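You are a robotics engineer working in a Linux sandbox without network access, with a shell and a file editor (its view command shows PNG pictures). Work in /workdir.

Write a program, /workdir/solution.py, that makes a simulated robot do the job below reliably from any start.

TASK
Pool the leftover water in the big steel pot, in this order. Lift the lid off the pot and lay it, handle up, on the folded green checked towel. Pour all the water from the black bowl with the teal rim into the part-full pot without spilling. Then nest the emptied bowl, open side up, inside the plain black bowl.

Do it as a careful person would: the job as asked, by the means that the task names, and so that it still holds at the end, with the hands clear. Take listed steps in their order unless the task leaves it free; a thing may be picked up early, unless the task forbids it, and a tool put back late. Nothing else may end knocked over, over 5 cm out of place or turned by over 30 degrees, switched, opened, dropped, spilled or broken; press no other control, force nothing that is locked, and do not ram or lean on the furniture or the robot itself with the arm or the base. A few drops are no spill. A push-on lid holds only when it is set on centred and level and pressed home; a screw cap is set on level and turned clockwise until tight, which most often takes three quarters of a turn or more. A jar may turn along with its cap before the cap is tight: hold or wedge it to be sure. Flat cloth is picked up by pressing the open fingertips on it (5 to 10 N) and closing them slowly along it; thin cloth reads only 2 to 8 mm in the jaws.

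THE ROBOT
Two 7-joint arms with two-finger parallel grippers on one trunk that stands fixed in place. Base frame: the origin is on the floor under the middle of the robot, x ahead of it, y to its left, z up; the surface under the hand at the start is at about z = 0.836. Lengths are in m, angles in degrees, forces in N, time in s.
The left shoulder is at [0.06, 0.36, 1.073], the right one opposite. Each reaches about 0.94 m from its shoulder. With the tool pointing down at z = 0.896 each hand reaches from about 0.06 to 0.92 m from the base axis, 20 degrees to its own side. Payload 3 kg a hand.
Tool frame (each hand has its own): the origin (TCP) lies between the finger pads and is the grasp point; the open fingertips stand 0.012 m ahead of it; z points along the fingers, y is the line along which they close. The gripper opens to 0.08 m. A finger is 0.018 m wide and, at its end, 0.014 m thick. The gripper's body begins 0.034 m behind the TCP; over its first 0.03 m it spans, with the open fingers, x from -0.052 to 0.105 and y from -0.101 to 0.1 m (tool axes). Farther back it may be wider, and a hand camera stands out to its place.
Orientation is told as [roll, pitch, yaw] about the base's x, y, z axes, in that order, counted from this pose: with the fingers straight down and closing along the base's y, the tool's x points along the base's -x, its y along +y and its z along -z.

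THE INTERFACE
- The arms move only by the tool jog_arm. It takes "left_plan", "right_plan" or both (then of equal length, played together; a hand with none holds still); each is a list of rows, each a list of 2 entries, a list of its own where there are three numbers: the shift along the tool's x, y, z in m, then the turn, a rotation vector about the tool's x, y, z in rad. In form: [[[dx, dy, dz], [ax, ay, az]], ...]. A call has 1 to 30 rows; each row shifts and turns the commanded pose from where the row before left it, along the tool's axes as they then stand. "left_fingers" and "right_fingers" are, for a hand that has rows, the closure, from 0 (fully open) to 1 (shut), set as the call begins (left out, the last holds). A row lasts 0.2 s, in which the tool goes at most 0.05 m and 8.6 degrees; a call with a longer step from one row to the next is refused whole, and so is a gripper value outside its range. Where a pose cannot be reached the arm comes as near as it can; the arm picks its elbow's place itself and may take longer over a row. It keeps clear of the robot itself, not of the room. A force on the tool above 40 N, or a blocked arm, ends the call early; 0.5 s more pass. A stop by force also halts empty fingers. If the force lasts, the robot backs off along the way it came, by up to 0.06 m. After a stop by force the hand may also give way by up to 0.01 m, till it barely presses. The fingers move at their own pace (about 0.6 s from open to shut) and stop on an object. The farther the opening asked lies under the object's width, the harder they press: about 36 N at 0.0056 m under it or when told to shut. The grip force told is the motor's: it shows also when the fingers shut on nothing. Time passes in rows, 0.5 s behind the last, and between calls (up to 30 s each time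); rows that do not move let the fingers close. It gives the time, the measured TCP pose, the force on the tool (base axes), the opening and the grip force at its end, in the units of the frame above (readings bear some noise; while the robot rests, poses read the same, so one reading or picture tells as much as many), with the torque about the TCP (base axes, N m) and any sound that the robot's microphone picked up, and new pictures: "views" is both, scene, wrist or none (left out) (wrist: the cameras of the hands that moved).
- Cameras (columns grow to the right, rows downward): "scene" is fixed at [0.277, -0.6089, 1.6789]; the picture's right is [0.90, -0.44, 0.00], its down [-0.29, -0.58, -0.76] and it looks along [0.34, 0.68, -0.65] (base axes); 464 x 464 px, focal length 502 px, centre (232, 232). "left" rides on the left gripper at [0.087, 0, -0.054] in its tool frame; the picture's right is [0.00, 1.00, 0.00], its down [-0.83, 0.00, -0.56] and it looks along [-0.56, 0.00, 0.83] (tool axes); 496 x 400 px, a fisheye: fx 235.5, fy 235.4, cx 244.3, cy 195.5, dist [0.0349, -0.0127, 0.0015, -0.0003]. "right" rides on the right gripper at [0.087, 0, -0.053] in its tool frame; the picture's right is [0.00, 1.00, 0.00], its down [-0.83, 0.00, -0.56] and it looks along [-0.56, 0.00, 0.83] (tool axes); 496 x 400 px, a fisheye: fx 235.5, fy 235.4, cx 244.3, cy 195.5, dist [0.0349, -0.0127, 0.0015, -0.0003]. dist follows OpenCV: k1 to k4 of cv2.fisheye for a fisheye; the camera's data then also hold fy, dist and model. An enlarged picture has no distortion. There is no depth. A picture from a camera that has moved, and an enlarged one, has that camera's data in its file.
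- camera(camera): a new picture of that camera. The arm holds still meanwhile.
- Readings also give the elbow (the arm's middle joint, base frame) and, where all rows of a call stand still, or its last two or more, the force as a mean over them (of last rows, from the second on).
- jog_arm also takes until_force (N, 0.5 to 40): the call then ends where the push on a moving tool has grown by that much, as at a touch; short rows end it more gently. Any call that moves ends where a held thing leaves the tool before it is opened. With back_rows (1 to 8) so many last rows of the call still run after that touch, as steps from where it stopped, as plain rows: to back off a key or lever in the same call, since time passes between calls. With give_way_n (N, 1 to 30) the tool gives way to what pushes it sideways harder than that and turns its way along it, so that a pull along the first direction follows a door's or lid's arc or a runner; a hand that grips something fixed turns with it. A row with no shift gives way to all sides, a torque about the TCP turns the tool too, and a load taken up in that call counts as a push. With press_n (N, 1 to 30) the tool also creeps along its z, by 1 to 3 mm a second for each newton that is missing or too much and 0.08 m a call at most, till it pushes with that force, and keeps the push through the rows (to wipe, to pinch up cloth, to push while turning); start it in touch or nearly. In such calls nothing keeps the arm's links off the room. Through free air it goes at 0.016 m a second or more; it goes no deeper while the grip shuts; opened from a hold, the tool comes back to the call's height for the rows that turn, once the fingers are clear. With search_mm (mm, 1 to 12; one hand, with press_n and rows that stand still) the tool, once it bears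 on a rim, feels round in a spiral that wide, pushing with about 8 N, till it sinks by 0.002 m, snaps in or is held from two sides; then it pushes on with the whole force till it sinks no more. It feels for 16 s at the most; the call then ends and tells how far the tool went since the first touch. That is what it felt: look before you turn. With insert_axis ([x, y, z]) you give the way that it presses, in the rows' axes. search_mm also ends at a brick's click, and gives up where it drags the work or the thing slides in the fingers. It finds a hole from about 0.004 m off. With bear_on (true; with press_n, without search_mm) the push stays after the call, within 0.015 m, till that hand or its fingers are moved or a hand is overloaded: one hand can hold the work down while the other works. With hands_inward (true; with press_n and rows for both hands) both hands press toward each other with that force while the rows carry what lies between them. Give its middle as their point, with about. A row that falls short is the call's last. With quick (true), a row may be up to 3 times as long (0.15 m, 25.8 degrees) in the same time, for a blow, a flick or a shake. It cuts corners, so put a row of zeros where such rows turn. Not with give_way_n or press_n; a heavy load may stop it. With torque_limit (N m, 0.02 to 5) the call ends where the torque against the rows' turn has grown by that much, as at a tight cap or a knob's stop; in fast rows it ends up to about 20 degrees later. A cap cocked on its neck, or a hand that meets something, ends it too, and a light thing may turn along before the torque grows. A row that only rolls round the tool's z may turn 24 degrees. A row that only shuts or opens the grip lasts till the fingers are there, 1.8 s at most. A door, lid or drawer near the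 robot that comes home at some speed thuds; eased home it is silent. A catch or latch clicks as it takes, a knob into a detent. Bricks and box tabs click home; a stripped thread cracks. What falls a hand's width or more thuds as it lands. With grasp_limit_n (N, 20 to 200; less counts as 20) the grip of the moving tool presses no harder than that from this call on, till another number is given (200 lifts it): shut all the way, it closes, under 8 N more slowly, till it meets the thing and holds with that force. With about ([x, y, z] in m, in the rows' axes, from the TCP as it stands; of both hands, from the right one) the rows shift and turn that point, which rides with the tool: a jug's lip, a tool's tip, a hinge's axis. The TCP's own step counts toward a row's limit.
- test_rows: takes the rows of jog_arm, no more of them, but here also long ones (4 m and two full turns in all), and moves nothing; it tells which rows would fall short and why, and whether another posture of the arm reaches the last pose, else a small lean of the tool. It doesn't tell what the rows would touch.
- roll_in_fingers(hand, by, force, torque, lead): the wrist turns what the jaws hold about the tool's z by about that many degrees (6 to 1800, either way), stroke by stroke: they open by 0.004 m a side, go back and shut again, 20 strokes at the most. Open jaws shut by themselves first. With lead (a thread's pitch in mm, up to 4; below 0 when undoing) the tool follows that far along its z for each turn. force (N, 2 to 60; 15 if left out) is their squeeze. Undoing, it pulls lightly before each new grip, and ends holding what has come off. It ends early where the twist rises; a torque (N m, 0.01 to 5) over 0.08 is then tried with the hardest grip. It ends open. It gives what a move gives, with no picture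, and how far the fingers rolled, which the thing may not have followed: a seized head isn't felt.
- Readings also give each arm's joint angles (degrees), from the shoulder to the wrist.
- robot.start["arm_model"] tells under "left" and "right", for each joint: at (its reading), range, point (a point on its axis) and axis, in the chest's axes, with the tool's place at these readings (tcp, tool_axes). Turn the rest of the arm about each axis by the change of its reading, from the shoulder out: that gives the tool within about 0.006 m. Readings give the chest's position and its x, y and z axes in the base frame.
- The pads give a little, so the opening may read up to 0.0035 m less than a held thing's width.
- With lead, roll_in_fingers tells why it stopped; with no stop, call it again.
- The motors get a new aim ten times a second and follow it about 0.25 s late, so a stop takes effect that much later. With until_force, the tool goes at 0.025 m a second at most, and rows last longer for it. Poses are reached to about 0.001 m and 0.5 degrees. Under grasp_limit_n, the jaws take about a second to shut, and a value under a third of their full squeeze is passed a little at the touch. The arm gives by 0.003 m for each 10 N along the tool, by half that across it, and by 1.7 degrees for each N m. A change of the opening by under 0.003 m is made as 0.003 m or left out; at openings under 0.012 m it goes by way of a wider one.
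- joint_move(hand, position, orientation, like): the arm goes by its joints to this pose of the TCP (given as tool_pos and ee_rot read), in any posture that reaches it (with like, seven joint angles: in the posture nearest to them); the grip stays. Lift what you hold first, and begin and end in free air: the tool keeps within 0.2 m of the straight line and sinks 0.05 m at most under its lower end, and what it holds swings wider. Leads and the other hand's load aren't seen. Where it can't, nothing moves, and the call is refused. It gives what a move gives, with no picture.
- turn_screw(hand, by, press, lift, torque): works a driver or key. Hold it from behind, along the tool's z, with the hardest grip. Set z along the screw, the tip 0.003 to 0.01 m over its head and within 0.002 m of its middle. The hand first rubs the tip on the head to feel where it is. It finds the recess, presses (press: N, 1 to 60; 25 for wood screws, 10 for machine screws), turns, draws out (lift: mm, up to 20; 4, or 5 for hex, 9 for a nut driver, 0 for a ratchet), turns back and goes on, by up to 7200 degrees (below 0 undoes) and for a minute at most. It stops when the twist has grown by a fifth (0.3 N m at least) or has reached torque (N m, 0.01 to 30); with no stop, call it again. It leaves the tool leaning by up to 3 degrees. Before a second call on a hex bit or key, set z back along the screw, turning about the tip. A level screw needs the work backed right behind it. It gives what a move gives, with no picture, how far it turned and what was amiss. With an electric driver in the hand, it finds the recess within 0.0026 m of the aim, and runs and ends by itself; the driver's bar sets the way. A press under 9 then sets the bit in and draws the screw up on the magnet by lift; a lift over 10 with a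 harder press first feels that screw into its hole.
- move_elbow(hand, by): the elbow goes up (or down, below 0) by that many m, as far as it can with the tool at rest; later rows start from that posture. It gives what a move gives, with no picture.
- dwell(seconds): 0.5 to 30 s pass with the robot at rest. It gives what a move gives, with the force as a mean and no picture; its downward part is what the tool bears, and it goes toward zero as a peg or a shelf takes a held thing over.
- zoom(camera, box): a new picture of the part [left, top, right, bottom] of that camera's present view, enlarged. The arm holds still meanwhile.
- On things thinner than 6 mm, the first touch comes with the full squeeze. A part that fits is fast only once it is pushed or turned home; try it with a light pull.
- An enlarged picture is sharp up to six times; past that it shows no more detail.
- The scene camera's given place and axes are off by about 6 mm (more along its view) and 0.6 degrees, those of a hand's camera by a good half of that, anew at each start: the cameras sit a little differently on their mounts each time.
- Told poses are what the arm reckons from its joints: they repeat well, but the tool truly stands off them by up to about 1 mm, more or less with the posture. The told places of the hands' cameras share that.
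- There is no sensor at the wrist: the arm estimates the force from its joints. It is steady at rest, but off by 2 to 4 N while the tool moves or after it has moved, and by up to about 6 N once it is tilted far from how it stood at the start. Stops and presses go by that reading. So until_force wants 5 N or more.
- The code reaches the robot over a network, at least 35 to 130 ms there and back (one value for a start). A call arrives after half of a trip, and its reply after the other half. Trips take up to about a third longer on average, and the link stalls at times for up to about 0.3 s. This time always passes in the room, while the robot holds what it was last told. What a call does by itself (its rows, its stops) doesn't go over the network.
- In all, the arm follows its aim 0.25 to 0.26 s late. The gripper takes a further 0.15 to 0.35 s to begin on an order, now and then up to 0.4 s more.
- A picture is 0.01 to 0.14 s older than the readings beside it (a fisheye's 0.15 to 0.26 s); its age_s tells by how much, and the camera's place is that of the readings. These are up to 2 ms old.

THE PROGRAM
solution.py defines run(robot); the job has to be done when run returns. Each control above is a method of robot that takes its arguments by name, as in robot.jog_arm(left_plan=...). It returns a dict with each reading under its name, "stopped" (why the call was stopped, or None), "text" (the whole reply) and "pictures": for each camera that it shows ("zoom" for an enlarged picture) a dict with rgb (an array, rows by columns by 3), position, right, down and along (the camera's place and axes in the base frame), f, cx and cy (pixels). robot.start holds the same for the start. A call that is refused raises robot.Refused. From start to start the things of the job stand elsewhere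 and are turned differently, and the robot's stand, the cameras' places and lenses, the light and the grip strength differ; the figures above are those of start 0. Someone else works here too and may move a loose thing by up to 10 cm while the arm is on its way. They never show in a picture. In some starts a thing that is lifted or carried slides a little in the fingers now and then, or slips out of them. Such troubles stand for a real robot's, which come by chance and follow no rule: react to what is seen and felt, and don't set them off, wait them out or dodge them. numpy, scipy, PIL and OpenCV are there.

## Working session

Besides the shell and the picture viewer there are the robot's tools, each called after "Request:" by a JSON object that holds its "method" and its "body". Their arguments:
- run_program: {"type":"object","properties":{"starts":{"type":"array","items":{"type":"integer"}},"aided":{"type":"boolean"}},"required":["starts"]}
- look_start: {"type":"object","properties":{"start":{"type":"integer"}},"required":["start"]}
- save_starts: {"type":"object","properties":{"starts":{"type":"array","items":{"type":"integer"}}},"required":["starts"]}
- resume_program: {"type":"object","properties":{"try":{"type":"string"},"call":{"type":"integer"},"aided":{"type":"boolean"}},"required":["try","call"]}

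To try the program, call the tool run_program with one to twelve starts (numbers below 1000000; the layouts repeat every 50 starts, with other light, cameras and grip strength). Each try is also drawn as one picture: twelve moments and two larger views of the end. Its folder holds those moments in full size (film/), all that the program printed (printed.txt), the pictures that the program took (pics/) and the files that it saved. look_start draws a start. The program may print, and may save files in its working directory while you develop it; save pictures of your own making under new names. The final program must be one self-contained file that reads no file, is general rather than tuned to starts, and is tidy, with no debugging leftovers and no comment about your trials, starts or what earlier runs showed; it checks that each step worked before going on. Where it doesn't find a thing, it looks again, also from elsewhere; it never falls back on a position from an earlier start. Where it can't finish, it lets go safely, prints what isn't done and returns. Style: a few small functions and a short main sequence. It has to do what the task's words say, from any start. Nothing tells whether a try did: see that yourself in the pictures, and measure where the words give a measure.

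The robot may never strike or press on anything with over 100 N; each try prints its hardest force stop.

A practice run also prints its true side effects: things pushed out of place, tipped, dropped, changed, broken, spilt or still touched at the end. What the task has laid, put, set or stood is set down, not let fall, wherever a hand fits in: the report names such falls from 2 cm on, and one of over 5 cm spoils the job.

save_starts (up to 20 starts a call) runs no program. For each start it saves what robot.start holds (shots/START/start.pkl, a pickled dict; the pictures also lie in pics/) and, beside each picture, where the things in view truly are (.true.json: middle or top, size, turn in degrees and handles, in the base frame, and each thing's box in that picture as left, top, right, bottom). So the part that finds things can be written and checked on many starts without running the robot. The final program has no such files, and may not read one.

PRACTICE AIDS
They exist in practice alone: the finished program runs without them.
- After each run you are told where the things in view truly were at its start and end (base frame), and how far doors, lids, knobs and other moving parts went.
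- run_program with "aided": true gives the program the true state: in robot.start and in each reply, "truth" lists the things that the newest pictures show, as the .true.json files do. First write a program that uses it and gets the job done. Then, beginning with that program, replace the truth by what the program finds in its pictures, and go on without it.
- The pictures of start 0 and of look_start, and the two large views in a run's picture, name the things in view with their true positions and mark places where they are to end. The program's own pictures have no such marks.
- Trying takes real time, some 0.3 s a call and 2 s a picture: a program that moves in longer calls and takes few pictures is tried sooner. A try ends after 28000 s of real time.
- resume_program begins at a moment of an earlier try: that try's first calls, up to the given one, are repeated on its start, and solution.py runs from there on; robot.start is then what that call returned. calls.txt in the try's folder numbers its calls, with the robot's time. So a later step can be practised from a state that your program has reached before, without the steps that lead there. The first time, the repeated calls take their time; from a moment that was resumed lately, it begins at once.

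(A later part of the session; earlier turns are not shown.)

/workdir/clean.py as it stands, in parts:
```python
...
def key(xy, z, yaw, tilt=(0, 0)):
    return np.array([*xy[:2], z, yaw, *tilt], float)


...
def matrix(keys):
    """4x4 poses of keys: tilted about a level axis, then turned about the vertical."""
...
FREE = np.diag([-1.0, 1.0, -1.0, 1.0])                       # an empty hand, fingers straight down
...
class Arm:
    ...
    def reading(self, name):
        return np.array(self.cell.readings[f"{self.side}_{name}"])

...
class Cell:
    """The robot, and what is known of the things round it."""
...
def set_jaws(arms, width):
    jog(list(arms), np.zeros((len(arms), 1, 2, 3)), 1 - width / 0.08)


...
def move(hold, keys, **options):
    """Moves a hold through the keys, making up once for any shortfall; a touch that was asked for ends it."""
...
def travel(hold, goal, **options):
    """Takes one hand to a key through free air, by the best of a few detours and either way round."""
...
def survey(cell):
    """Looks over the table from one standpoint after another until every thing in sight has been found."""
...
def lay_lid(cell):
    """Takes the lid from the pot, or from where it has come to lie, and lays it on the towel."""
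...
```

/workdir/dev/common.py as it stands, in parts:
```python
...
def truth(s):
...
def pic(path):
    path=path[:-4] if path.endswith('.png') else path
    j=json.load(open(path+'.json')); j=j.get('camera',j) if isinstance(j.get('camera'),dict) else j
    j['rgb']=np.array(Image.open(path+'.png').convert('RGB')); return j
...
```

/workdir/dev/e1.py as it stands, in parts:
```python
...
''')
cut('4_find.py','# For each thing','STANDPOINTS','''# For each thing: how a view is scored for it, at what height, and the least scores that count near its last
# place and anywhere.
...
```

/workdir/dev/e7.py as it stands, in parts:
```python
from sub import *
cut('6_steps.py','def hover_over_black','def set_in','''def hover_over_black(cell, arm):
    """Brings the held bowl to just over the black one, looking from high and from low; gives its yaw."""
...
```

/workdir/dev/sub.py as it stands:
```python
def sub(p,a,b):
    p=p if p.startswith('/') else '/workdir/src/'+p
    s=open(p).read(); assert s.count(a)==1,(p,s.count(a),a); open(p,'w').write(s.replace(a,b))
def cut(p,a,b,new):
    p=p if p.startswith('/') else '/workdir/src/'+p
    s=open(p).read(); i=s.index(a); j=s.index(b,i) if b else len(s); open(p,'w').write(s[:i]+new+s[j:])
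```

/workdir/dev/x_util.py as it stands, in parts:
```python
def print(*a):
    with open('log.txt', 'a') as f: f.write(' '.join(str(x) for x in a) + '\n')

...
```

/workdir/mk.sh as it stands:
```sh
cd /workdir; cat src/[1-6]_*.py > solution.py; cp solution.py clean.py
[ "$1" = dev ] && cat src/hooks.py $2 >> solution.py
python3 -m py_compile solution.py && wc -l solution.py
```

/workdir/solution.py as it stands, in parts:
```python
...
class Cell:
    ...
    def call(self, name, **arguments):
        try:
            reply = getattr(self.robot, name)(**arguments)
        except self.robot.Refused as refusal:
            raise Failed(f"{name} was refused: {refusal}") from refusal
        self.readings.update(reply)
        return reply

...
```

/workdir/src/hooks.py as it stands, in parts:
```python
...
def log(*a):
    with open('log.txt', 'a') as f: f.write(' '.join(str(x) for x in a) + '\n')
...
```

View /workdir/dev/t.png

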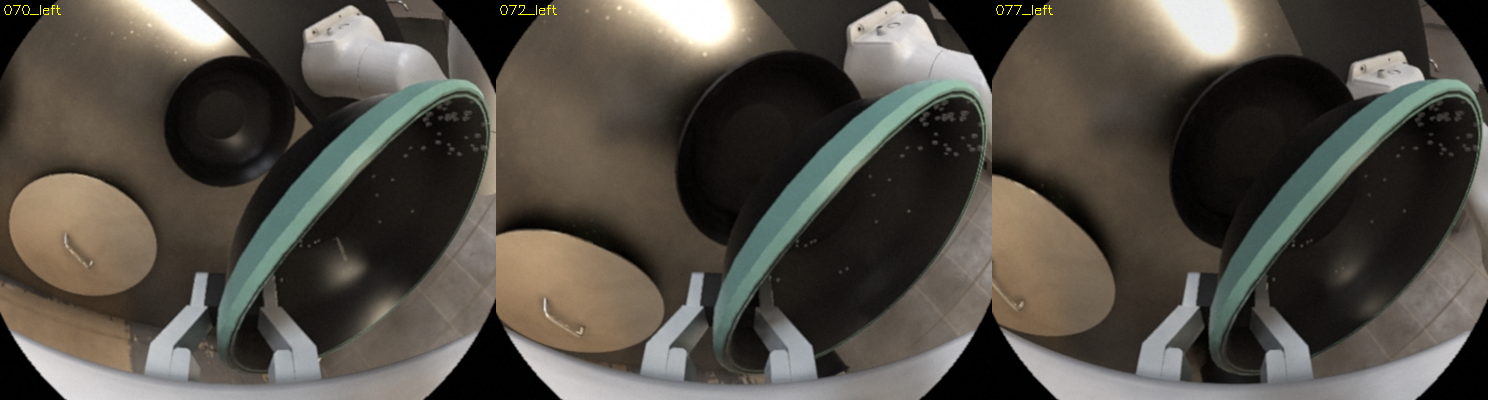

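```bash
cd /workdir/dev && cat > t_reg2.py <<'E'
import sys,glob; sys.path.insert(0,'/workdir/dev')
from common import *
import cv2; cv2.setNumThreads(1)
from multiprocessing import Pool
O={}; N={}
exec(open('/workdir/dev/clean_033.py').read(),O); exec(open('/workdir/clean.py').read(),N)
def job(d):
    s=int(d.split('start')[-1]); T=truth(s%50)
    fs=[f for f in sorted(glob.glob(d+'/pics/*.png')) if '000_' not in f][:4]
    out=f'{s:4d}'
    for name,tn in (('pot','pot'),('towel','towel'),('teal bowl','teal'),('black bowl','black')):
        r=[]
        for M in (O,N):
            sc,z,_,_=M['LOOKS'][name]
            m,p=max((M['peak'](sc,M['View'](pic(f)),np.array([0.8,0.1]),0.62,z) for f in fs),key=lambda x:x[0])
            r.append((m,1000*np.linalg.norm(p-T[tn][:2])))
        out+=f' | {tn} {r[0][0]:.2f}>{r[1][0]:.2f} e{r[1][1]:.0f}'
    return out
if __name__=='__main__':
    with Pool(8) as P:
        for o in P.map(job,sorted(glob.glob('/workdir/runs/03[23]_start*'))): print(o)
E
nproc; time python3 t_reg2.py
```

```text
2
 111 | pot 0.53>0.53 e12 | towel 0.94>0.94 e6 | teal 0.86>0.86 e1 | black 0.66>0.66 e2
  53 | pot 0.75>0.76 e5 | towel 0.88>0.88 e4 | teal 0.83>0.83 e5 | black 0.72>0.72 e2
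  54 | pot 0.41>0.40 e12 | towel 0.92>0.92 e10 | teal 0.79>0.79 e8 | black 0.81>0.81 e4
  56 | pot 0.57>0.57 e10 | towel 0.82>0.82 e1 | teal 0.87>0.87 e7 | black 0.69>0.69 e7
  57 | pot 0.72>0.72 e3 | towel 0.94>0.94 e8 | teal 0.86>0.86 e7 | black 0.71>0.71 e2
  58 | pot 0.54>0.54 e9 | towel 0.92>0.92 e8 | teal 0.82>0.82 e6 | black 0.75>0.75 e6
  59 | pot 0.49>0.49 e9 | towel 0.93>0.93 e10 | teal 0.83>0.83 e5 | black 0.73>0.73 e4
  60 | pot 0.70>0.70 e4 | towel 0.87>0.87 e5 | teal 0.86>0.86 e2 | black 0.73>0.73 e2
  61 | pot 0.58>0.58 e3 | towel 0.93>0.93 e2 | teal 0.88>0.88 e2 | black 0.67>0.67 e7
  62 | pot 0.40>0.40 e8 | towel 0.91>0.91 e0 | teal 0.77>0.77 e4 | black 0.73>0.74 e3
  63 | pot 0.44>0.44 e5 | towel 0.94>0.94 e6 | teal 0.82>0.81 e2 | black 0.71>0.71 e1
  64 | pot 0.55>0.55 e8 | towel 0.89>0.89 e6 | teal 0.86>0.86 e6 | black 0.78>0.78 e3
 100 | pot 0.70>0.70 e9 | towel 0.87>0.87 e6 | teal 0.91>0.91 e10 | black 0.82>0.82 e6
 101 | pot 0.77>0.77 e8 | towel 0.89>0.89 e6 | teal 0.85>0.84 e2 | black 0.72>0.71 e2
 102 | pot 0.49>0.49 e6 | towel 0.92>0.92 e6 | teal 0.82>0.80 e3 | black 0.82>0.82 e4
 105 | pot 0.47>0.47 e2 | towel 0.91>0.91 e6 | teal 0.83>0.83 e9 | black 0.76>0.76 e2
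 116 | pot 0.61>0.61 e5 | towel 0.89>0.89 e12 | teal 0.87>0.87 e9 | black 0.76>0.76 e9
 117 | pot 0.51>0.51 e5 | towel 0.91>0.91 e10 | teal 0.88>0.88 e5 | black 0.76>0.76 e7
 118 | pot 0.75>0.78 e1 | towel 0.86>0.86 e14 | teal 0.86>0.85 e11 | black 0.57>0.57 e3
 119 | pot 0.58>0.58 e7 | towel 0.94>0.94 e3 | teal 0.82>0.82 e6 | black 0.79>0.79 e2
 120 | pot 0.75>0.75 e10 | towel 0.90>0.90 e5 | teal 0.83>0.83 e5 | black 0.81>0.81 e2
 121 | pot 0.72>0.72 e2 | towel 0.87>0.87 e8 | teal 0.87>0.86 e6 | black 0.71>0.71 e4
 122 | pot 0.79>0.79 e4 | towel 0.88>0.88 e8 | teal 0.88>0.87 e1 | black 0.64>0.64 e6
 124 | pot 0.57>0.57 e8 | towel 0.92>0.92 e8 | teal 0.87>0.85 e6 | black 0.58>0.58 e8
real	3m2.629s
user	5m30.029s
sys	0m29.778s
```

Request:
{"method": "run_program", "body": {"starts": [123,125,126,127,128,129,130,131,132,133,134,135]}}

```text
start 123: the program ran to its end; ended at 192 s after 78 calls; force stops 0; side effects: none; picture: runs/034_start123/film.png
truly, at the start (base frame, m): pot lid middle [0.562, -0.118, 1.026], turned -130.0 degrees; folded tea towel middle [0.571, 0.448, 0.844], turned 93.0 degrees; plastic bowl middle [0.3, 0.124, 0.869], turned -170.0 degrees; stock pot middle [0.562, -0.118, 0.942], turned -82.0 degrees; black bowl top [0.292, 0.545, 0.84], turned -22.0 degrees
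truly, at the end (base frame, m): pot lid middle [0.563, 0.448, 0.87], turned 15.0 degrees; plastic bowl middle [0.292, 0.539, 0.877], turned -132.0 degrees; stock pot middle [0.562, -0.118, 0.942], turned -82.0 degrees; black bowl top [0.292, 0.539, 0.84], turned -20.0 degrees; plastic bowl middle [0.292, 0.539, 0.869], turned -20.0 degrees

start 125: the program ran to its end; ended at 195 s after 71 calls; force stops 0; side effects: none; picture: runs/034_start125/film.png
truly, at the start (base frame, m): pot lid middle [0.562, -0.318, 1.026], turned -130.0 degrees; folded tea towel middle [0.699, 0.171, 0.844], turned -79.0 degrees; plastic bowl middle [0.32, -0.12, 0.869], turned -90.0 degrees; stock pot middle [0.562, -0.318, 0.942], turned -82.0 degrees; black bowl top [0.293, 0.154, 0.84], turned 7.0 degrees
truly, at the end (base frame, m): pot lid middle [0.661, 0.168, 0.87], turned -135.0 degrees; plastic bowl middle [0.29, 0.151, 0.877], turned -84.0 degrees; stock pot middle [0.562, -0.318, 0.942], turned -82.0 degrees; black bowl top [0.29, 0.151, 0.84], turned 6.0 degrees; rag bag middle [0.62, 0.62, 0.962], turned -70.0 degrees; black tub middle [0.62, 0.62, 0.915], turned -90.0 degrees

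start 126: the program ran to its end; ended at 181 s after 69 calls; force stops 0; side effects: none; picture: runs/034_start126/film.png
truly, at the start (base frame, m): pot lid middle [0.562, -0.118, 1.026], turned -130.0 degrees; folded tea towel middle [0.461, 0.315, 0.844], turned 123.0 degrees; plastic bowl middle [0.32, 0.08, 0.869], turned -90.0 degrees; stock pot middle [0.562, -0.118, 0.942], turned -82.0 degrees; black bowl top [0.321, 0.531, 0.84], turned 175.0 degrees
truly, at the end (base frame, m): pot lid middle [0.469, 0.304, 0.87], turned -15.0 degrees; plastic bowl middle [0.323, 0.529, 0.879], turned -26.0 degrees; stock pot middle [0.562, -0.118, 0.942], turned -82.0 degrees; black bowl top [0.323, 0.527, 0.84], turned 176.0 degrees; plastic bowl middle [0.323, 0.527, 0.869], turned 176.0 degrees

start 127: the program ran to its end; ended at 180 s after 71 calls; force stops 0; side effects: none; picture: runs/034_start127/film.png
truly, at the start (base frame, m): pot lid middle [0.612, -0.068, 1.026], turned -130.0 degrees; folded tea towel middle [0.727, 0.306, 0.844], turned -52.0 degrees; plastic bowl middle [0.418, 0.272, 0.869], turned -111.0 degrees; stock pot middle [0.612, -0.068, 0.942], turned -82.0 degrees; black bowl top [0.518, 0.567, 0.84], turned 115.0 degrees
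truly, at the end (base frame, m): pot lid middle [0.701, 0.307, 0.87], turned -15.0 degrees; plastic bowl middle [0.52, 0.561, 0.877], turned -90.0 degrees; stock pot middle [0.612, -0.068, 0.942], turned -82.0 degrees; black bowl top [0.52, 0.561, 0.84], turned 113.0 degrees; plastic bowl middle [0.52, 0.561, 0.869], turned 113.0 degrees

start 128: the program ran to its end; ended at 181 s after 71 calls; force stops 0; side effects: none; picture: runs/034_start128/film.png
truly, at the start (base frame, m): pot lid middle [0.612, -0.118, 1.026], turned -130.0 degrees; folded tea towel middle [0.72, 0.289, 0.844], turned -9.0 degrees; plastic bowl middle [0.332, 0.016, 0.869], turned -87.0 degrees; stock pot middle [0.612, -0.118, 0.942], turned -82.0 degrees; black bowl top [0.486, 0.373, 0.84], turned 131.0 degrees
truly, at the end (base frame, m): pot lid middle [0.707, 0.285, 0.87], turned 15.0 degrees; plastic bowl middle [0.489, 0.37, 0.877], turned -27.0 degrees; stock pot middle [0.612, -0.118, 0.942], turned -82.0 degrees; black bowl top [0.488, 0.37, 0.84], turned 131.0 degrees; plastic bowl middle [0.488, 0.37, 0.869], turned 131.0 degrees

start 129: the program ran to its end; ended at 176 s after 70 calls; force stops 0; side effects: none; picture: runs/034_start129/film.png
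truly, at the start (base frame, m): pot lid middle [0.562, -0.068, 1.026], turned -130.0 degrees; folded tea towel middle [0.559, 0.313, 0.844], turned -180.0 degrees; plastic bowl middle [0.285, 0.056, 0.869], turned -11.0 degrees; stock pot middle [0.562, -0.068, 0.942], turned -82.0 degrees; black bowl top [0.322, 0.594, 0.84], turned 131.0 degrees
truly, at the end (base frame, m): pot lid middle [0.563, 0.313, 0.87], turned -16.0 degrees; plastic bowl middle [0.327, 0.59, 0.881], turned 78.0 degrees; stock pot middle [0.562, -0.068, 0.942], turned -82.0 degrees; black bowl top [0.327, 0.59, 0.84], turned 133.0 degrees; plastic bowl middle [0.327, 0.59, 0.869], turned 133.0 degrees

start 130: the program ran to its end; ended at 177 s after 70 calls; force stops 0; side effects: none; picture: runs/034_start130/film.png
truly, at the start (base frame, m): pot lid middle [0.612, -0.118, 1.026], turned -130.0 degrees; folded tea towel middle [0.67, 0.209, 0.844], turned 59.0 degrees; plastic bowl middle [0.38, 0.188, 0.869], turned -170.0 degrees; stock pot middle [0.612, -0.118, 0.942], turned -82.0 degrees; black bowl top [0.543, 0.448, 0.84], turned 109.0 degrees; plastic bowl middle [0.543, 0.448, 0.869], turned 109.0 degrees
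truly, at the end (base frame, m): pot lid middle [0.666, 0.203, 0.87], turned -15.0 degrees; plastic bowl middle [0.547, 0.442, 0.877], turned -111.0 degrees; stock pot middle [0.612, -0.118, 0.942], turned -82.0 degrees; black bowl top [0.548, 0.442, 0.84], turned 114.0 degrees; plastic bowl middle [0.548, 0.442, 0.869], turned 114.0 degrees

start 131: the program ran to its end; ended at 187 s after 71 calls; force stops 0; side effects: none; picture: runs/034_start131/film.png
truly, at the start (base frame, m): pot lid middle [0.562, -0.118, 1.026], turned -130.0 degrees; folded tea towel middle [0.59, 0.19, 0.844], turned 91.0 degrees; plastic bowl middle [0.289, 0.102, 0.869], turned -23.0 degrees; stock pot middle [0.562, -0.118, 0.942], turned -82.0 degrees; black bowl top [0.424, 0.471, 0.84], turned -36.0 degrees; plastic bowl middle [0.424, 0.471, 0.869], turned -36.0 degrees
truly, at the end (base frame, m): pot lid middle [0.583, 0.192, 0.87], turned -15.0 degrees; plastic bowl middle [0.425, 0.465, 0.878], turned 31.0 degrees; stock pot middle [0.562, -0.118, 0.942], turned -82.0 degrees; black bowl top [0.425, 0.465, 0.84], turned -37.0 degrees; plastic bowl middle [0.425, 0.465, 0.869], turned -37.0 degrees

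start 132: the program ran to its end; ended at 181 s after 71 calls; force stops 0; side effects: none; picture: runs/034_start132/film.png
truly, at the start (base frame, m): pot lid middle [0.562, -0.118, 1.026], turned -130.0 degrees; folded tea towel middle [0.682, 0.438, 0.844], turned -94.0 degrees; plastic bowl middle [0.439, 0.282, 0.869], turned 119.0 degrees; stock pot middle [0.562, -0.118, 0.942], turned -82.0 degrees; black bowl top [0.427, 0.492, 0.84], turned -90.0 degrees
truly, at the end (base frame, m): pot lid middle [0.668, 0.432, 0.87], turned 0.0 degrees; plastic bowl middle [0.43, 0.491, 0.879], turned -131.0 degrees; stock pot middle [0.562, -0.118, 0.942], turned -82.0 degrees; black bowl top [0.43, 0.489, 0.84], turned -86.0 degrees; plastic bowl middle [0.43, 0.489, 0.869], turned -86.0 degrees

start 133: the program ran to its end; ended at 190 s after 71 calls; force stops 0; side effects: none; picture: runs/034_start133/film.png
truly, at the start (base frame, m): pot lid middle [0.612, -0.168, 1.026], turned -130.0 degrees; folded tea towel middle [0.642, 0.419, 0.844], turned -111.0 degrees; plastic bowl middle [0.337, -0.16, 0.869], turned 163.0 degrees; stock pot middle [0.612, -0.168, 0.942], turned -82.0 degrees; black bowl top [0.401, 0.32, 0.84], turned -112.0 degrees; plastic bowl middle [0.401, 0.32, 0.869], turned -112.0 degrees
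truly, at the end (base frame, m): pot lid middle [0.653, 0.416, 0.87], turned 46.0 degrees; folded tea towel middle [0.643, 0.418, 0.844], turned -110.0 degrees; plastic bowl middle [0.402, 0.312, 0.877], turned 162.0 degrees; stock pot middle [0.612, -0.168, 0.942], turned -82.0 degrees; black bowl top [0.402, 0.312, 0.84], turned -108.0 degrees; plastic bowl middle [0.402, 0.312, 0.869], turned -108.0 degrees

start 134: the program ran to its end; ended at 182 s after 70 calls; force stops 0; side effects: none; picture: runs/034_start134/film.png
truly, at the start (base frame, m): pot lid middle [0.562, -0.068, 1.026], turned -130.0 degrees; folded tea towel middle [0.632, 0.238, 0.844], turned -128.0 degrees; plastic bowl middle [0.307, 0.16, 0.869], turned -85.0 degrees; stock pot middle [0.562, -0.068, 0.942], turned -82.0 degrees; black bowl top [0.399, 0.536, 0.84], turned -139.0 degrees; plastic bowl middle [0.399, 0.536, 0.869], turned -139.0 degrees
truly, at the end (base frame, m): pot lid middle [0.636, 0.236, 0.87], turned 15.0 degrees; plastic bowl middle [0.401, 0.534, 0.879], turned 19.0 degrees; stock pot middle [0.562, -0.068, 0.942], turned -82.0 degrees; black bowl top [0.402, 0.533, 0.84], turned -138.0 degrees; plastic bowl middle [0.402, 0.533, 0.869], turned -138.0 degrees

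start 135: the program ran to its end; ended at 192 s after 71 calls; force stops 0; side effects: none; picture: runs/034_start135/film.png
truly, at the start (base frame, m): pot lid middle [0.612, -0.118, 1.026], turned -130.0 degrees; folded tea towel middle [0.726, 0.438, 0.844], turned 115.0 degrees; plastic bowl middle [0.355, -0.037, 0.869], turned 93.0 degrees; stock pot middle [0.612, -0.118, 0.942], turned -82.0 degrees; black bowl top [0.352, 0.529, 0.84], turned 103.0 degrees
truly, at the end (base frame, m): pot lid middle [0.709, 0.43, 0.87], turned 30.0 degrees; plastic bowl middle [0.353, 0.528, 0.884], turned 140.0 degrees; stock pot middle [0.612, -0.118, 0.942], turned -82.0 degrees; black bowl top [0.355, 0.524, 0.84], turned 106.0 degrees; plastic bowl middle [0.355, 0.524, 0.869], turned 106.0 degrees
```

```bash
cd /workdir && cat > src/probe.py <<'E'
def run(robot):
    cell = Cell(robot); survey(cell)
    left = cell.arms[0]
    print('wall', cell.wall, 'pot', cell.places['pot'])
    hold = {left: matrix(key((0, 0), 0, 0, (0, -40))) @ FREE}
    set_jaws([left], 0)
    x0 = cell.wall[1]
    for z in (0.875, 0.93):
        travel(hold, key((x0 - 0.06, 0.5), 1.0, 0))
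        move(hold, [key((x0 - 0.04, 0.5), z, 0)], speed=0.05)
        move(hold, [key((x0 + 0.06, 0.5), z, 0)], speed=0.015, until_force=6)
        print(z, left.reading('tool_pos'), left.reading('force'), cell.readings['stopped'])
        move(hold, [key((x0 - 0.06, 0.5), z, 0)], speed=0.05)
E
bash mk.sh dev src/probe.py
```

```text
1038 solution.py
```

Request:
{"method": "run_program", "body": {"starts": [1], "aided": true}}

```text
start 1: the program ran to its end; ended at 54 s after 16 calls; force stops 0; side effects: none; picture: runs/035_start1/film.png
truly, at the start (base frame, m): pot lid middle [0.562, -0.168, 1.026], turned -130.0 degrees; folded tea towel middle [0.63, 0.141, 0.844], turned 169.0 degrees; plastic bowl middle [0.282, 0.092, 0.869], turned 94.0 degrees; stock pot middle [0.562, -0.168, 0.942], turned -82.0 degrees; black bowl top [0.314, 0.329, 0.84], turned 166.0 degrees
truly, at the end (base frame, m): pot lid middle [0.562, -0.168, 1.026], turned -130.0 degrees; folded tea towel middle [0.63, 0.141, 0.844], turned 169.0 degrees; plastic bowl middle [0.282, 0.092, 0.869], turned 94.0 degrees; stock pot middle [0.562, -0.168, 0.942], turned -82.0 degrees; black bowl top [0.314, 0.329, 0.84], turned 166.0 degrees; rag bag middle [0.62, 0.77, 0.962], turned -70.0 degrees; black tub middle [0.62, 0.77, 0.915], turned -90.0 degrees
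wall (array([1., 0.]), np.float64(0.7990863884163173)) pot [ 0.557 -0.172]
0.875 [0.794 0.5   0.876] [-2.7 -0.2 -0.4] stopped in row 19 (left hand): the force on the tool changed by as much as was asked; the commanded pose now lies on the row's line, as far along as the tool got
0.93 [0.794 0.501 0.93 ] [-2.7 -0.3 -2. ] stopped in row 18 (left hand): the force on the tool changed by as much as was asked; the commanded pose now lies on the row's line, as far along as the tool got
```

```bash
cd /workdir && bash mk.sh && python3 - <<'E'
import glob,re,numpy as np
W=[];L=[]
for d in sorted(glob.glob('runs/02[79]_start*')+glob.glob('runs/03[012]_start*')):
    t=open(d+'/log.txt').read()
    m=re.search(r'see 7 pot True \[.*?\] \[(.*?)\] err \[(.*?)\]',t); w=re.search(r'survey 7 wall (\S+) (\S+)',t)
    if not(m and w) or abs(float(w[1]))>5: continue
    ex=float(m[2].split()[0]); W.append(round((float(w[2])-0.247)*1000+ex))
    lo=re.search(r'\nlower \d+ . p\[(.*?)\]',t); dl=re.search(r'DONE lay_lid.*?lid \[(.*?)\]',t)
    if lo and dl and 'FAILED in lay_lid' not in t: L.append(round(1000*(float(dl[1].split(',')[0])-float(lo[1].split()[0]))))
print('wall err',sorted(W)); print('lid-tcp x',sorted(L))
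E
```

```text
948 solution.py
wall err [-11, -10, -9, -9, -9, -8, -7, -7, -6, -6, -6, -5, -5, -5, -5, -5, -5, -4, -4, -4, -4, -4, -4, -3, -3, -2, -2, -2, -1, -1, -1, -1, -1, 0, 0, 1, 1, 2, 10]
lid-tcp x [-4, -4, -3, -3, -2, -2, -1, -1, -1, -1, -1, -1, 1, 1, 2, 2, 2, 2, 2, 3, 3, 3, 3, 4, 4, 4, 5, 5, 5, 5, 6, 7, 7, 8]
```

```bash
cd /workdir && sed -n '1,60p' solution.py && sed -n '/^# -* finding/,/^# -* planning/p' solution.py && sed -n '/^# -* the job/,$p' solution.py
```

```text
"""Lay the pot's lid on the towel, pour the teal-rimmed bowl into the pot, nest it in the black bowl.

Lengths are in metres and angles in degrees, in the robot's base frame. A "key" is a pose written as
[x, y, z, yaw, tilt_x, tilt_y]. A "grip" is the tool's pose in the frame of what the keys move, and a
"hold" is {arm: grip} for the arms that move it.
"""
import itertools

import cv2
import numpy as np
from scipy.optimize import least_squares
from scipy.spatial import cKDTree
from scipy.spatial.transform import Rotation, Slerp

TABLE = 0.836
BOWL_R, BOWL_H = 0.083, 0.065
LID_R, LID_EDGE, LID_BAR = 0.131, 0.008, 0.030     # radius; heights of its edge and handle bar over its foot
POT_R, POT_EARS_R, POT_RIM, POT_TOP = 0.128, 0.165, TABLE + 0.173, TABLE + 0.211
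TOWEL_SIDE, TOWEL_TOP = 0.16, TABLE + 0.017
RIM = TABLE + BOWL_H                               # height of a standing bowl's rim
HIGH = POT_TOP + 0.03                              # height at which fingers or the lid clear the pot
BOWL_HIGH = POT_TOP + 0.025 + BOWL_H               # height of the rim of a bowl that clears the pot
NEST_TILT = (0, -9)                                # the slant at which a held bowl goes into the other
YAWS = np.arange(-180, 180, 15)


class Failed(Exception):
    """A step cannot be finished as it was begun."""


# ---------------------------------------------------------------- poses

def heading(angle):
    """The level unit vector of a bearing."""
    return np.array([np.cos(np.radians(angle)), np.sin(np.radians(angle))])


def bearing(vector):
    return np.degrees(np.arctan2(vector[..., 1], vector[..., 0]))


def wrap(angle):
    return (angle + 180) % 360 - 180


def apart(a, b):
    """The distance between places, seen from above."""
    return np.linalg.norm(a[..., :2] - b[..., :2], axis=-1)


def key(xy, z, yaw, tilt=(0, 0)):
    return np.array([*xy[:2], z, yaw, *tilt], float)


def raised(pose, by):
    return pose + [0, 0, by, 0, 0, 0]


def between(start, end, count):
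    """Evenly spaced keys, turning the short way round."""
# ---------------------------------------------------------------- finding

# For each thing: how a view is scored for it, at what height, and the least scores that count near its last
# place and anywhere.
LOOKS = {"pot": (score_pot, POT_RIM, 0.27, 0.4), "lid": (score_lid, TOWEL_TOP, 0.35, 0.45),
         "towel": (score_towel, TOWEL_TOP, 0.012, 0.5), "teal bowl": (score_teal, RIM, 0.2, 0.3),
         "black bowl": (score_black, RIM, 0.27, 0.4)}
STANDPOINTS = np.array([(0.42, 0.4), (0.42, 0.05), (0.42, -0.25), (0.62, 0.25), (0.42, 0.62)])


def look(arm):
    return View(arm.cell.call("camera", camera=arm.side)["pictures"][arm.side])


def look_from(hold, place, z):
    """Takes a hand's camera to a place, from whichever side suits the arm, and looks."""
    (arm, _), = hold.items()
    travel(hold, best(hold, [[key(place, z, yaw)] for yaw in YAWS], from_here=True)[1][0])
    return look(arm)


def notice(cell, name, views, anywhere=False):
    """Looks for a thing round its last place, or anywhere; notes it and tells whether it showed."""
    score, z, least, sure = LOOKS[name]
    near, reach, least = (np.array([0.8, 0.1]), 0.62, sure) if anywhere else (cell.places[name], 0.13, least)
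    merit, place, view = max(((*locate(score, view, near, reach, z), view) for view in views), key=lambda fit: fit[0])
    if merit >= least:
        cell.places[name] = place
        if name == ("lid" if "lid" in cell.places else "pot"):
            cell.handle = handle_yaw(view, place, z)
    return merit >= least


def find(cell, name, view):
    """Finds a thing again in a view, and gives how far it is from its last place."""
    last = cell.places[name]
    if not notice(cell, name, [view]):
        raise Failed(f"the {name} is not to be seen where it was")
    return apart(cell.places[name], last)


def survey(cell):
    """Looks over the table from one standpoint after another until every thing in sight has been found."""
    left, right = cell.arms
    views = [look(left), look(right)]
    park(right)
    views.append(look_from({left: LOOKOUT}, STANDPOINTS[0], TABLE))
    cell.places.pop("lid", None)
    missing = set(LOOKS)
    for place in STANDPOINTS[1:]:
        views.append(look_from({left: LOOKOUT}, place, TABLE))
        missing = {name for name in missing if not notice(cell, name, views, anywhere=True)}
        if missing in ({"lid"}, {"towel"}, set()):     # the lid may be on the pot, or on the towel
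            break
    if missing - {"lid"} - set(cell.places):
        raise Failed(f"not found: {', '.join(missing - {'lid'})}")
    if cell.wall is None:
        _, angle, offset = max(wall_line(view, cell.places["pot"], np.arange(-75, 76)) for view in views)
        cell.wall = (heading(angle), offset)


# ---------------------------------------------------------------- planning
# ---------------------------------------------------------------- the job

def lay_lid(cell):
    """Takes the lid from the pot, or from where it has come to lie, and lays it on the towel."""
    name = "lid" if "lid" in cell.places else "pot"
    hold, taken, laid = plan_lid(cell, name)
    (arm, _), = hold.items()
    park(cell.other(arm))
    take(cell, hold, name, taken)
    move(hold, [key(cell.rest, HIGH, cell.rest[3])], speed=0.05)
    travel(hold, key(laid, HIGH, laid[3]), speed=0.14)
    cell.rest = laid
    lower(hold, laid)
    release(hold, 0.04)
    cell.places["lid"] = laid[:2]
    rise(arm)
    view, meant = look(arm), apart(laid, cell.places["towel"])
    find(cell, "lid", view)
    notice(cell, "towel", [view])     # it only shows if the lid is off its middle
    if apart(cell.places["lid"], cell.places["towel"]) > meant + 0.03:
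        raise Failed("the lid does not lie amid the towel")


def take_in_both_hands(cell, main):
    """Grips the teal bowl, first sliding it to where both hands have room if need be; gives the way to the pot."""
    teal, helper = cell.places["teal bowl"], cell.other(main)
    both, way = plan_carry(cell, main)
    hold, helping = {main: both[main]}, {helper: both[helper]}
    slides = [np.vstack([column(teal, HIGH, RIM, yaw), between(key(teal, RIM, yaw), way[0], 6)]) for yaw in YAWS]
    start = best(hold, slides, ["teal bowl"], np.abs(wrap(YAWS - way[0, 3])) / 200)[1][3]
    park(helper)
    take(cell, hold, "teal bowl", start)
    if apart(start, way[0]) > 0.01 or start[3] != way[0, 3]:
        move(hold, [raised(cell.rest, 0.003), raised(way[0], 0.003), way[0]], speed=0.06, spin=20)
        cell.rest = way[0]
    set_jaws(helping, 0.04)
    travel(backed(helping), raised(cell.rest, 0.04))
    close_on(helping, cell.rest)
    return way


def pour_water(cell):
    """Carries the teal bowl level in both hands to over the pot, where one hand empties it."""
    main = cell.arm_for("black bowl")
    helper = cell.other(main)
    way = take_in_both_hands(cell, main)
    move(cell.hold, [key(cell.rest, BOWL_HIGH, cell.rest[3])], speed=0.06)
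    move(cell.hold, [way[-1]], speed=0.07, spin=15)
    release({helper: cell.hold[helper]}, 0.03, 0.08)
    if not notice(cell, "pot", [look(helper)]):
        find(cell, "pot", look_from({helper: WATCH}, cell.places["pot"], POT_RIM))
    park(helper)
    gauge(cell, look(main))
    pours = pour_ways(cell.places["pot"])
    pour = pours[np.argmax(rate_pours(cell.hold, pours) - apart(pours[:, 0], way[-1]))]
    travel(cell.hold, pour[0], speed=0.05, spin=15)
    move(cell.hold, pour[1:], spin=24)
    cell.call("dwell", seconds=2)
    move(cell.hold, pour[-2::-1])
    if np.hypot(*gauge(cell, look(main))[4:]) > 15:
        raise Failed("the bowl has turned in the fingers and may not be empty")


def take_emptied(cell, arm):
    """Takes the teal bowl up from the table in one hand."""
    lifts = [column(cell.places["teal bowl"], RIM, BOWL_HIGH, yaw) for yaw in YAWS]
    holds = [{arm: astride(POURING, flip)} for flip in (-90, 90)]
    _, lift, hold = max(((*best(hold, lifts, ["teal bowl"]), hold) for hold in holds), key=lambda plan: plan[0])
    take(cell, hold, "teal bowl", lift[0])
    move(hold, [key(cell.rest, BOWL_HIGH, cell.rest[3])], speed=0.06)


def hover_over_black(cell, arm):
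    """Brings the held bowl to just over the black one, looking from high and from low; gives its yaw."""
    for _ in range(3):
        yaw = plan_nest(cell, cell.hold)
        travel(cell.hold, key(cell.places["black bowl"], BOWL_HIGH, yaw))
        find(cell, "black bowl", look(arm))
        black = cell.places["black bowl"]
        move(cell.hold, [key(black, BOWL_HIGH, yaw), key(black, RIM + 0.11, yaw)], speed=0.12)
        view = look(arm)
        gauge(cell, view)
        view.colours[:] = view.colours.mean(-1, keepdims=True)     # so that the teal rim in front does not count
        if notice(cell, "black bowl", [view]) and apart(cell.places["black bowl"], black) < 0.02:
            break
    cell.places["black bowl"] = black
    return yaw


def set_in(cell, arm):
    """Sets the held bowl into the black one on a slant, the outer finger being in the way, then takes it
    by its very rim and seats it level."""
    yaw = hover_over_black(cell, arm)
    black, hold = cell.places["black bowl"], dict(cell.hold)
    cell.rest = key(black - 0.003 * heading(yaw), RIM + 0.024, yaw, NEST_TILT)
    lower(hold, cell.rest)
    release(hold, 0.012, 0.01)
    shut(arm, rigid([0, 0, 0.016]) @ hold[arm])
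    slanted = gauge(cell, look(arm))
    move(cell.hold, [raised(slanted, 0.01), key(black, RIM + 0.028, yaw)], speed=0.03)
    move(cell.hold, [key(black, RIM + 0.008, yaw)], speed=0.015, until_force=6)
    release(cell.hold, 0.012)
    rise(arm)


def nest_bowl(cell):
    """Nests the teal bowl in the black one, and sees from above that it sits there level."""
    arm = cell.arm_for("black bowl")
    if not cell.hold and apart(cell.places["teal bowl"], cell.places["black bowl"]) > BOWL_R:
        take_emptied(cell, arm)
    if cell.hold:
        set_in(cell, arm)
    nested = key(cell.places["black bowl"], RIM + 0.01, 0)
    pose, shown = rim_pose(look_from({arm: WATCH}, nested, RIM), nested)
    if shown < 0.6 or apart(pose, nested) > 0.025 or np.hypot(*pose[4:]) > 12:
        raise Failed("the bowl does not sit level in the black one")


def persist(cell, step):
    """Does a step; if it fails, frees the hands, looks round afresh and tries again."""
    for attempt in range(7):
        try:
            if attempt:
                clear_hands(cell)
                survey(cell)
            return step(cell)
        except Failed as trouble:
            print(f"Setback: {trouble}")
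    raise Failed("it failed at every attempt")


def withdraw(cell):
    """Leaves the hands empty and out of the way."""
    for _ in range(3):
        try:
            return clear_hands(cell)
        except Failed as trouble:
            print(f"The hands are not clear yet: {trouble}")


def run(robot):
    cell = Cell(robot)
    steps = {"lay the lid on the towel": lay_lid, "pour the water into the pot": pour_water,
             "nest the bowl in the black one": nest_bowl}
    try:
        survey(cell)
        for name, step in list(steps.items()):
            persist(cell, step)
            del steps[name]
    except Failed as trouble:
        print(f"Not done: {'; '.join(steps)} ({trouble})")
    withdraw(cell)
```

```bash
cd /workdir/dev && python3 - <<'E'
from sub import *
F='4_find.py'
sub(F,'''# For each thing: how a view is scored for it, at what height, and the least scores that count near its last
# place and anywhere.
''','''# For each thing: how a view is scored for it, at what height, and the least scores that count near its last
# place and anywhere. Near its last place, a corner of the towel that peeps from under the lid is enough.
''')
sub(F,'''STANDPOINTS = ''','''AHEAD, AHEAD_REACH = np.array([0.8, 0.1]), 0.62     # the square in front of the robot that is searched
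STANDPOINTS = ''')
sub(F,'(np.array([0.8, 0.1]), 0.62, sure) if anywhere','(AHEAD, AHEAD_REACH, sure) if anywhere')
sub('6_steps.py','''    """Sets the held bowl into the black one on a slant, the outer finger being in the way, then takes it
    by its very rim and seats it level."""''','''    """Sets the held bowl into the black one.

    The outer finger is in the way, so the bowl is first put in on a slant, then taken by its very rim and seated.
    """''')
sub('6_steps.py','''    black, hold = cell.places["black bowl"], dict(cell.hold)
''','''    black, hold = cell.places["black bowl"], dict(cell.hold)
''')
sub('6_steps.py','''    cell.call("dwell", seconds=2)
''','''    cell.call("dwell", seconds=2)     # on its side, the flared bowl can keep no water
''')
E
cd .. && bash mk.sh && awk 'length>120' solution.py | wc -l && grep -nE "open\(|import |truth|log\(" solution.py; md5sum solution.py
```

```text
951 solution.py
0
7:import itertools
9:import cv2
10:import numpy as np
11:from scipy.optimize import least_squares
12:from scipy.spatial import cKDTree
13:from scipy.spatial.transform import Rotation, Slerp
131:        colours = np.log(picture["rgb"].astype(np.float32) + 8)
048e515d792ef67ea12ce378efccea57  solution.py
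```

Request:
{"method": "run_program", "body": {"starts": [136,137,138,139,103,104,106,107,112,113,161,172]}}

```text
start 136: the program ran to its end; ended at 190 s after 71 calls; force stops 0; side effects: none; picture: runs/036_start136/film.png
truly, at the start (base frame, m): pot lid middle [0.562, -0.068, 1.026], turned -130.0 degrees; folded tea towel middle [0.687, 0.406, 0.844], turned -29.0 degrees; plastic bowl middle [0.306, -0.033, 0.869], turned 87.0 degrees; stock pot middle [0.562, -0.068, 0.942], turned -82.0 degrees; black bowl top [0.358, 0.384, 0.84], turned -75.0 degrees; plastic bowl middle [0.358, 0.384, 0.869], turned -75.0 degrees
truly, at the end (base frame, m): pot lid middle [0.652, 0.409, 0.87], turned 30.0 degrees; plastic bowl middle [0.356, 0.38, 0.882], turned 73.0 degrees; stock pot middle [0.562, -0.068, 0.942], turned -82.0 degrees; black bowl top [0.355, 0.378, 0.84], turned -72.0 degrees; plastic bowl middle [0.355, 0.378, 0.869], turned -72.0 degrees

start 137: the program ran to its end; ended at 193 s after 73 calls; force stops 0; side effects: none; picture: runs/036_start137/film.png
truly, at the start (base frame, m): pot lid middle [0.562, -0.118, 1.026], turned -130.0 degrees; folded tea towel middle [0.64, 0.288, 0.844], turned 93.0 degrees; plastic bowl middle [0.295, 0.134, 0.869], turned -166.0 degrees; stock pot middle [0.562, -0.118, 0.942], turned -82.0 degrees; black bowl top [0.417, 0.46, 0.84], turned 163.0 degrees
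truly, at the end (base frame, m): pot lid middle [0.637, 0.287, 0.87], turned -15.0 degrees; plastic bowl middle [0.419, 0.456, 0.877], turned -86.0 degrees; stock pot middle [0.562, -0.118, 0.942], turned -82.0 degrees; black bowl top [0.419, 0.456, 0.84], turned 162.0 degrees; plastic bowl middle [0.419, 0.456, 0.869], turned 162.0 degrees

start 138: the program ran to its end; ended at 186 s after 70 calls; force stops 0; side effects: none; picture: runs/036_start138/film.png
truly, at the start (base frame, m): pot lid middle [0.562, -0.168, 1.026], turned -130.0 degrees; folded tea towel middle [0.682, 0.225, 0.844], turned -11.0 degrees; plastic bowl middle [0.284, 0.012, 0.869], turned -12.0 degrees; stock pot middle [0.562, -0.168, 0.942], turned -82.0 degrees; black bowl top [0.313, 0.413, 0.84], turned 136.0 degrees
truly, at the end (base frame, m): pot lid middle [0.665, 0.225, 0.87], turned -15.0 degrees; plastic bowl middle [0.309, 0.41, 0.88], turned -18.0 degrees; stock pot middle [0.562, -0.168, 0.942], turned -82.0 degrees; black bowl top [0.306, 0.41, 0.84], turned 139.0 degrees; plastic bowl middle [0.306, 0.41, 0.869], turned 139.0 degrees

start 139: the program ran to its end; ended at 192 s after 70 calls; force stops 0; side effects: none; picture: runs/036_start139/film.png
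truly, at the start (base frame, m): pot lid middle [0.562, -0.068, 1.026], turned -130.0 degrees; folded tea towel middle [0.607, 0.348, 0.844], turned -139.0 degrees; plastic bowl middle [0.361, 0.238, 0.869], turned -22.0 degrees; stock pot middle [0.562, -0.068, 0.942], turned -82.0 degrees; black bowl top [0.314, 0.599, 0.84], turned 171.0 degrees
truly, at the end (base frame, m): pot lid middle [0.611, 0.342, 0.87], turned 0.0 degrees; plastic bowl middle [0.317, 0.598, 0.879], turned 130.0 degrees; stock pot middle [0.562, -0.068, 0.942], turned -82.0 degrees; black bowl top [0.319, 0.597, 0.84], turned 176.0 degrees; plastic bowl middle [0.319, 0.597, 0.869], turned 176.0 degrees

start 103: the program ran to its end; ended at 182 s after 71 calls; force stops 0; side effects: none; picture: runs/036_start103/film.png
truly, at the start (base frame, m): pot lid middle [0.562, -0.068, 1.026], turned -130.0 degrees; folded tea towel middle [0.61, 0.267, 0.844], turned -18.0 degrees; plastic bowl middle [0.29, 0.015, 0.869], turned -21.0 degrees; stock pot middle [0.562, -0.068, 0.942], turned -82.0 degrees; black bowl top [0.519, 0.499, 0.84], turned 16.0 degrees
truly, at the end (base frame, m): pot lid middle [0.611, 0.267, 0.87], turned 15.0 degrees; plastic bowl middle [0.52, 0.497, 0.88], turned 39.0 degrees; stock pot middle [0.562, -0.068, 0.942], turned -82.0 degrees; black bowl top [0.521, 0.495, 0.84], turned 17.0 degrees; plastic bowl middle [0.521, 0.495, 0.869], turned 17.0 degrees

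start 104: the program ran to its end; ended at 183 s after 70 calls; force stops 0; side effects: none; picture: runs/036_start104/film.png
truly, at the start (base frame, m): pot lid middle [0.562, -0.118, 1.026], turned -130.0 degrees; folded tea towel middle [0.617, 0.443, 0.844], turned 126.0 degrees; plastic bowl middle [0.43, 0.201, 0.869], turned -128.0 degrees; stock pot middle [0.562, -0.118, 0.942], turned -82.0 degrees; black bowl top [0.305, 0.46, 0.84], turned 42.0 degrees
truly, at the end (base frame, m): pot lid middle [0.621, 0.446, 0.87], turned 0.0 degrees; folded tea towel middle [0.617, 0.443, 0.844], turned 126.0 degrees; plastic bowl middle [0.303, 0.456, 0.877], turned -137.0 degrees; stock pot middle [0.562, -0.118, 0.942], turned -82.0 degrees; black bowl top [0.303, 0.456, 0.84], turned 43.0 degrees; plastic bowl middle [0.303, 0.456, 0.869], turned 43.0 degrees

start 106: the program ran to its end; ended at 188 s after 70 calls; force stops 0; side effects: none; picture: runs/036_start106/film.png
truly, at the start (base frame, m): pot lid middle [0.612, -0.068, 1.026], turned -130.0 degrees; folded tea towel middle [0.741, 0.286, 0.844], turned 40.0 degrees; plastic bowl middle [0.329, 0.062, 0.869], turned -79.0 degrees; stock pot middle [0.612, -0.068, 0.942], turned -82.0 degrees; black bowl top [0.346, 0.428, 0.84], turned 49.0 degrees; plastic bowl middle [0.346, 0.428, 0.869], turned 49.0 degrees
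truly, at the end (base frame, m): pot lid middle [0.724, 0.292, 0.87], turned -15.0 degrees; plastic bowl middle [0.346, 0.421, 0.882], turned -71.0 degrees; stock pot middle [0.612, -0.068, 0.942], turned -82.0 degrees; black bowl top [0.344, 0.42, 0.84], turned 49.0 degrees; plastic bowl middle [0.344, 0.42, 0.869], turned 49.0 degrees

start 107: the program ran to its end; ended at 191 s after 71 calls; force stops 0; side effects: none; picture: runs/036_start107/film.png
truly, at the start (base frame, m): pot lid middle [0.562, -0.068, 1.026], turned -130.0 degrees; folded tea towel middle [0.598, 0.41, 0.844], turned 173.0 degrees; plastic bowl middle [0.287, 0.017, 0.869], turned 116.0 degrees; stock pot middle [0.562, -0.068, 0.942], turned -82.0 degrees; black bowl top [0.29, 0.384, 0.84], turned 59.0 degrees
truly, at the end (base frame, m): pot lid middle [0.595, 0.395, 0.87], turned 0.0 degrees; plastic bowl middle [0.283, 0.383, 0.88], turned 81.0 degrees; stock pot middle [0.562, -0.068, 0.942], turned -82.0 degrees; black bowl top [0.28, 0.382, 0.84], turned 58.0 degrees; plastic bowl middle [0.28, 0.382, 0.869], turned 58.0 degrees

start 112: the program ran to its end; ended at 191 s after 70 calls; force stops 0; side effects: none; picture: runs/036_start112/film.png
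truly, at the start (base frame, m): pot lid middle [0.612, -0.168, 1.026], turned -130.0 degrees; folded tea towel middle [0.748, 0.292, 0.844], turned 0.0 degrees; plastic bowl middle [0.347, 0.068, 0.869], turned 94.0 degrees; stock pot middle [0.612, -0.168, 0.942], turned -82.0 degrees; black bowl top [0.368, 0.312, 0.84], turned -105.0 degrees
truly, at the end (base frame, m): pot lid middle [0.708, 0.28, 0.87], turned 30.0 degrees; folded tea towel middle [0.748, 0.292, 0.844], turned 0.0 degrees; plastic bowl middle [0.367, 0.306, 0.878], turned 146.0 degrees; stock pot middle [0.612, -0.168, 0.942], turned -82.0 degrees; black bowl top [0.366, 0.305, 0.84], turned -102.0 degrees

start 113: the program ran to its end; ended at 189 s after 71 calls; force stops 0; side effects: none; picture: runs/036_start113/film.png
truly, at the start (base frame, m): pot lid middle [0.612, -0.168, 1.026], turned -130.0 degrees; folded tea towel middle [0.715, 0.357, 0.844], turned -22.0 degrees; plastic bowl middle [0.32, -0.015, 0.869], turned -88.0 degrees; stock pot middle [0.612, -0.168, 0.942], turned -82.0 degrees; black bowl top [0.325, 0.385, 0.84], turned -80.0 degrees
truly, at the end (base frame, m): pot lid middle [0.712, 0.353, 0.87], turned 30.0 degrees; plastic bowl middle [0.318, 0.381, 0.877], turned -100.0 degrees; stock pot middle [0.612, -0.168, 0.942], turned -82.0 degrees; black bowl top [0.317, 0.382, 0.84], turned -78.0 degrees; plastic bowl middle [0.317, 0.382, 0.869], turned -78.0 degrees

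start 161: the program ran to its end; ended at 180 s after 68 calls; force stops 0; side effects: none; picture: runs/036_start161/film.png
truly, at the start (base frame, m): pot lid middle [0.597, -0.269, 1.026], turned -175.0 degrees; folded tea towel middle [0.878, 0.016, 0.844], turned 64.0 degrees; plastic bowl middle [0.499, -0.015, 0.869], turned 136.0 degrees; stock pot middle [0.597, -0.269, 0.942], turned -127.0 degrees; black bowl top [0.725, 0.244, 0.84], turned -52.0 degrees
truly, at the end (base frame, m): pot lid middle [0.869, 0.009, 0.87], turned 150.0 degrees; plastic bowl middle [0.727, 0.241, 0.88], turned -118.0 degrees; stock pot middle [0.597, -0.269, 0.942], turned -127.0 degrees; black bowl top [0.728, 0.238, 0.84], turned -50.0 degrees

start 172: the program ran to its end; ended at 197 s after 69 calls; force stops 0; side effects: none; picture: runs/036_start172/film.png
truly, at the start (base frame, m): pot lid middle [0.562, -0.218, 1.026], turned -130.0 degrees; folded tea towel middle [0.525, 0.184, 0.844], turned -22.0 degrees; plastic bowl middle [0.287, 0.068, 0.869], turned -99.0 degrees; stock pot middle [0.562, -0.218, 0.942], turned -82.0 degrees; black bowl top [0.324, 0.285, 0.84], turned 91.0 degrees
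truly, at the end (base frame, m): pot lid middle [0.523, 0.189, 0.87], turned -105.0 degrees; plastic bowl middle [0.317, 0.289, 0.877], turned -92.0 degrees; stock pot middle [0.562, -0.218, 0.942], turned -82.0 degrees; black bowl top [0.317, 0.289, 0.84], turned 88.0 degrees; rag bag middle [0.62, 0.72, 0.962], turned -70.0 degrees
```

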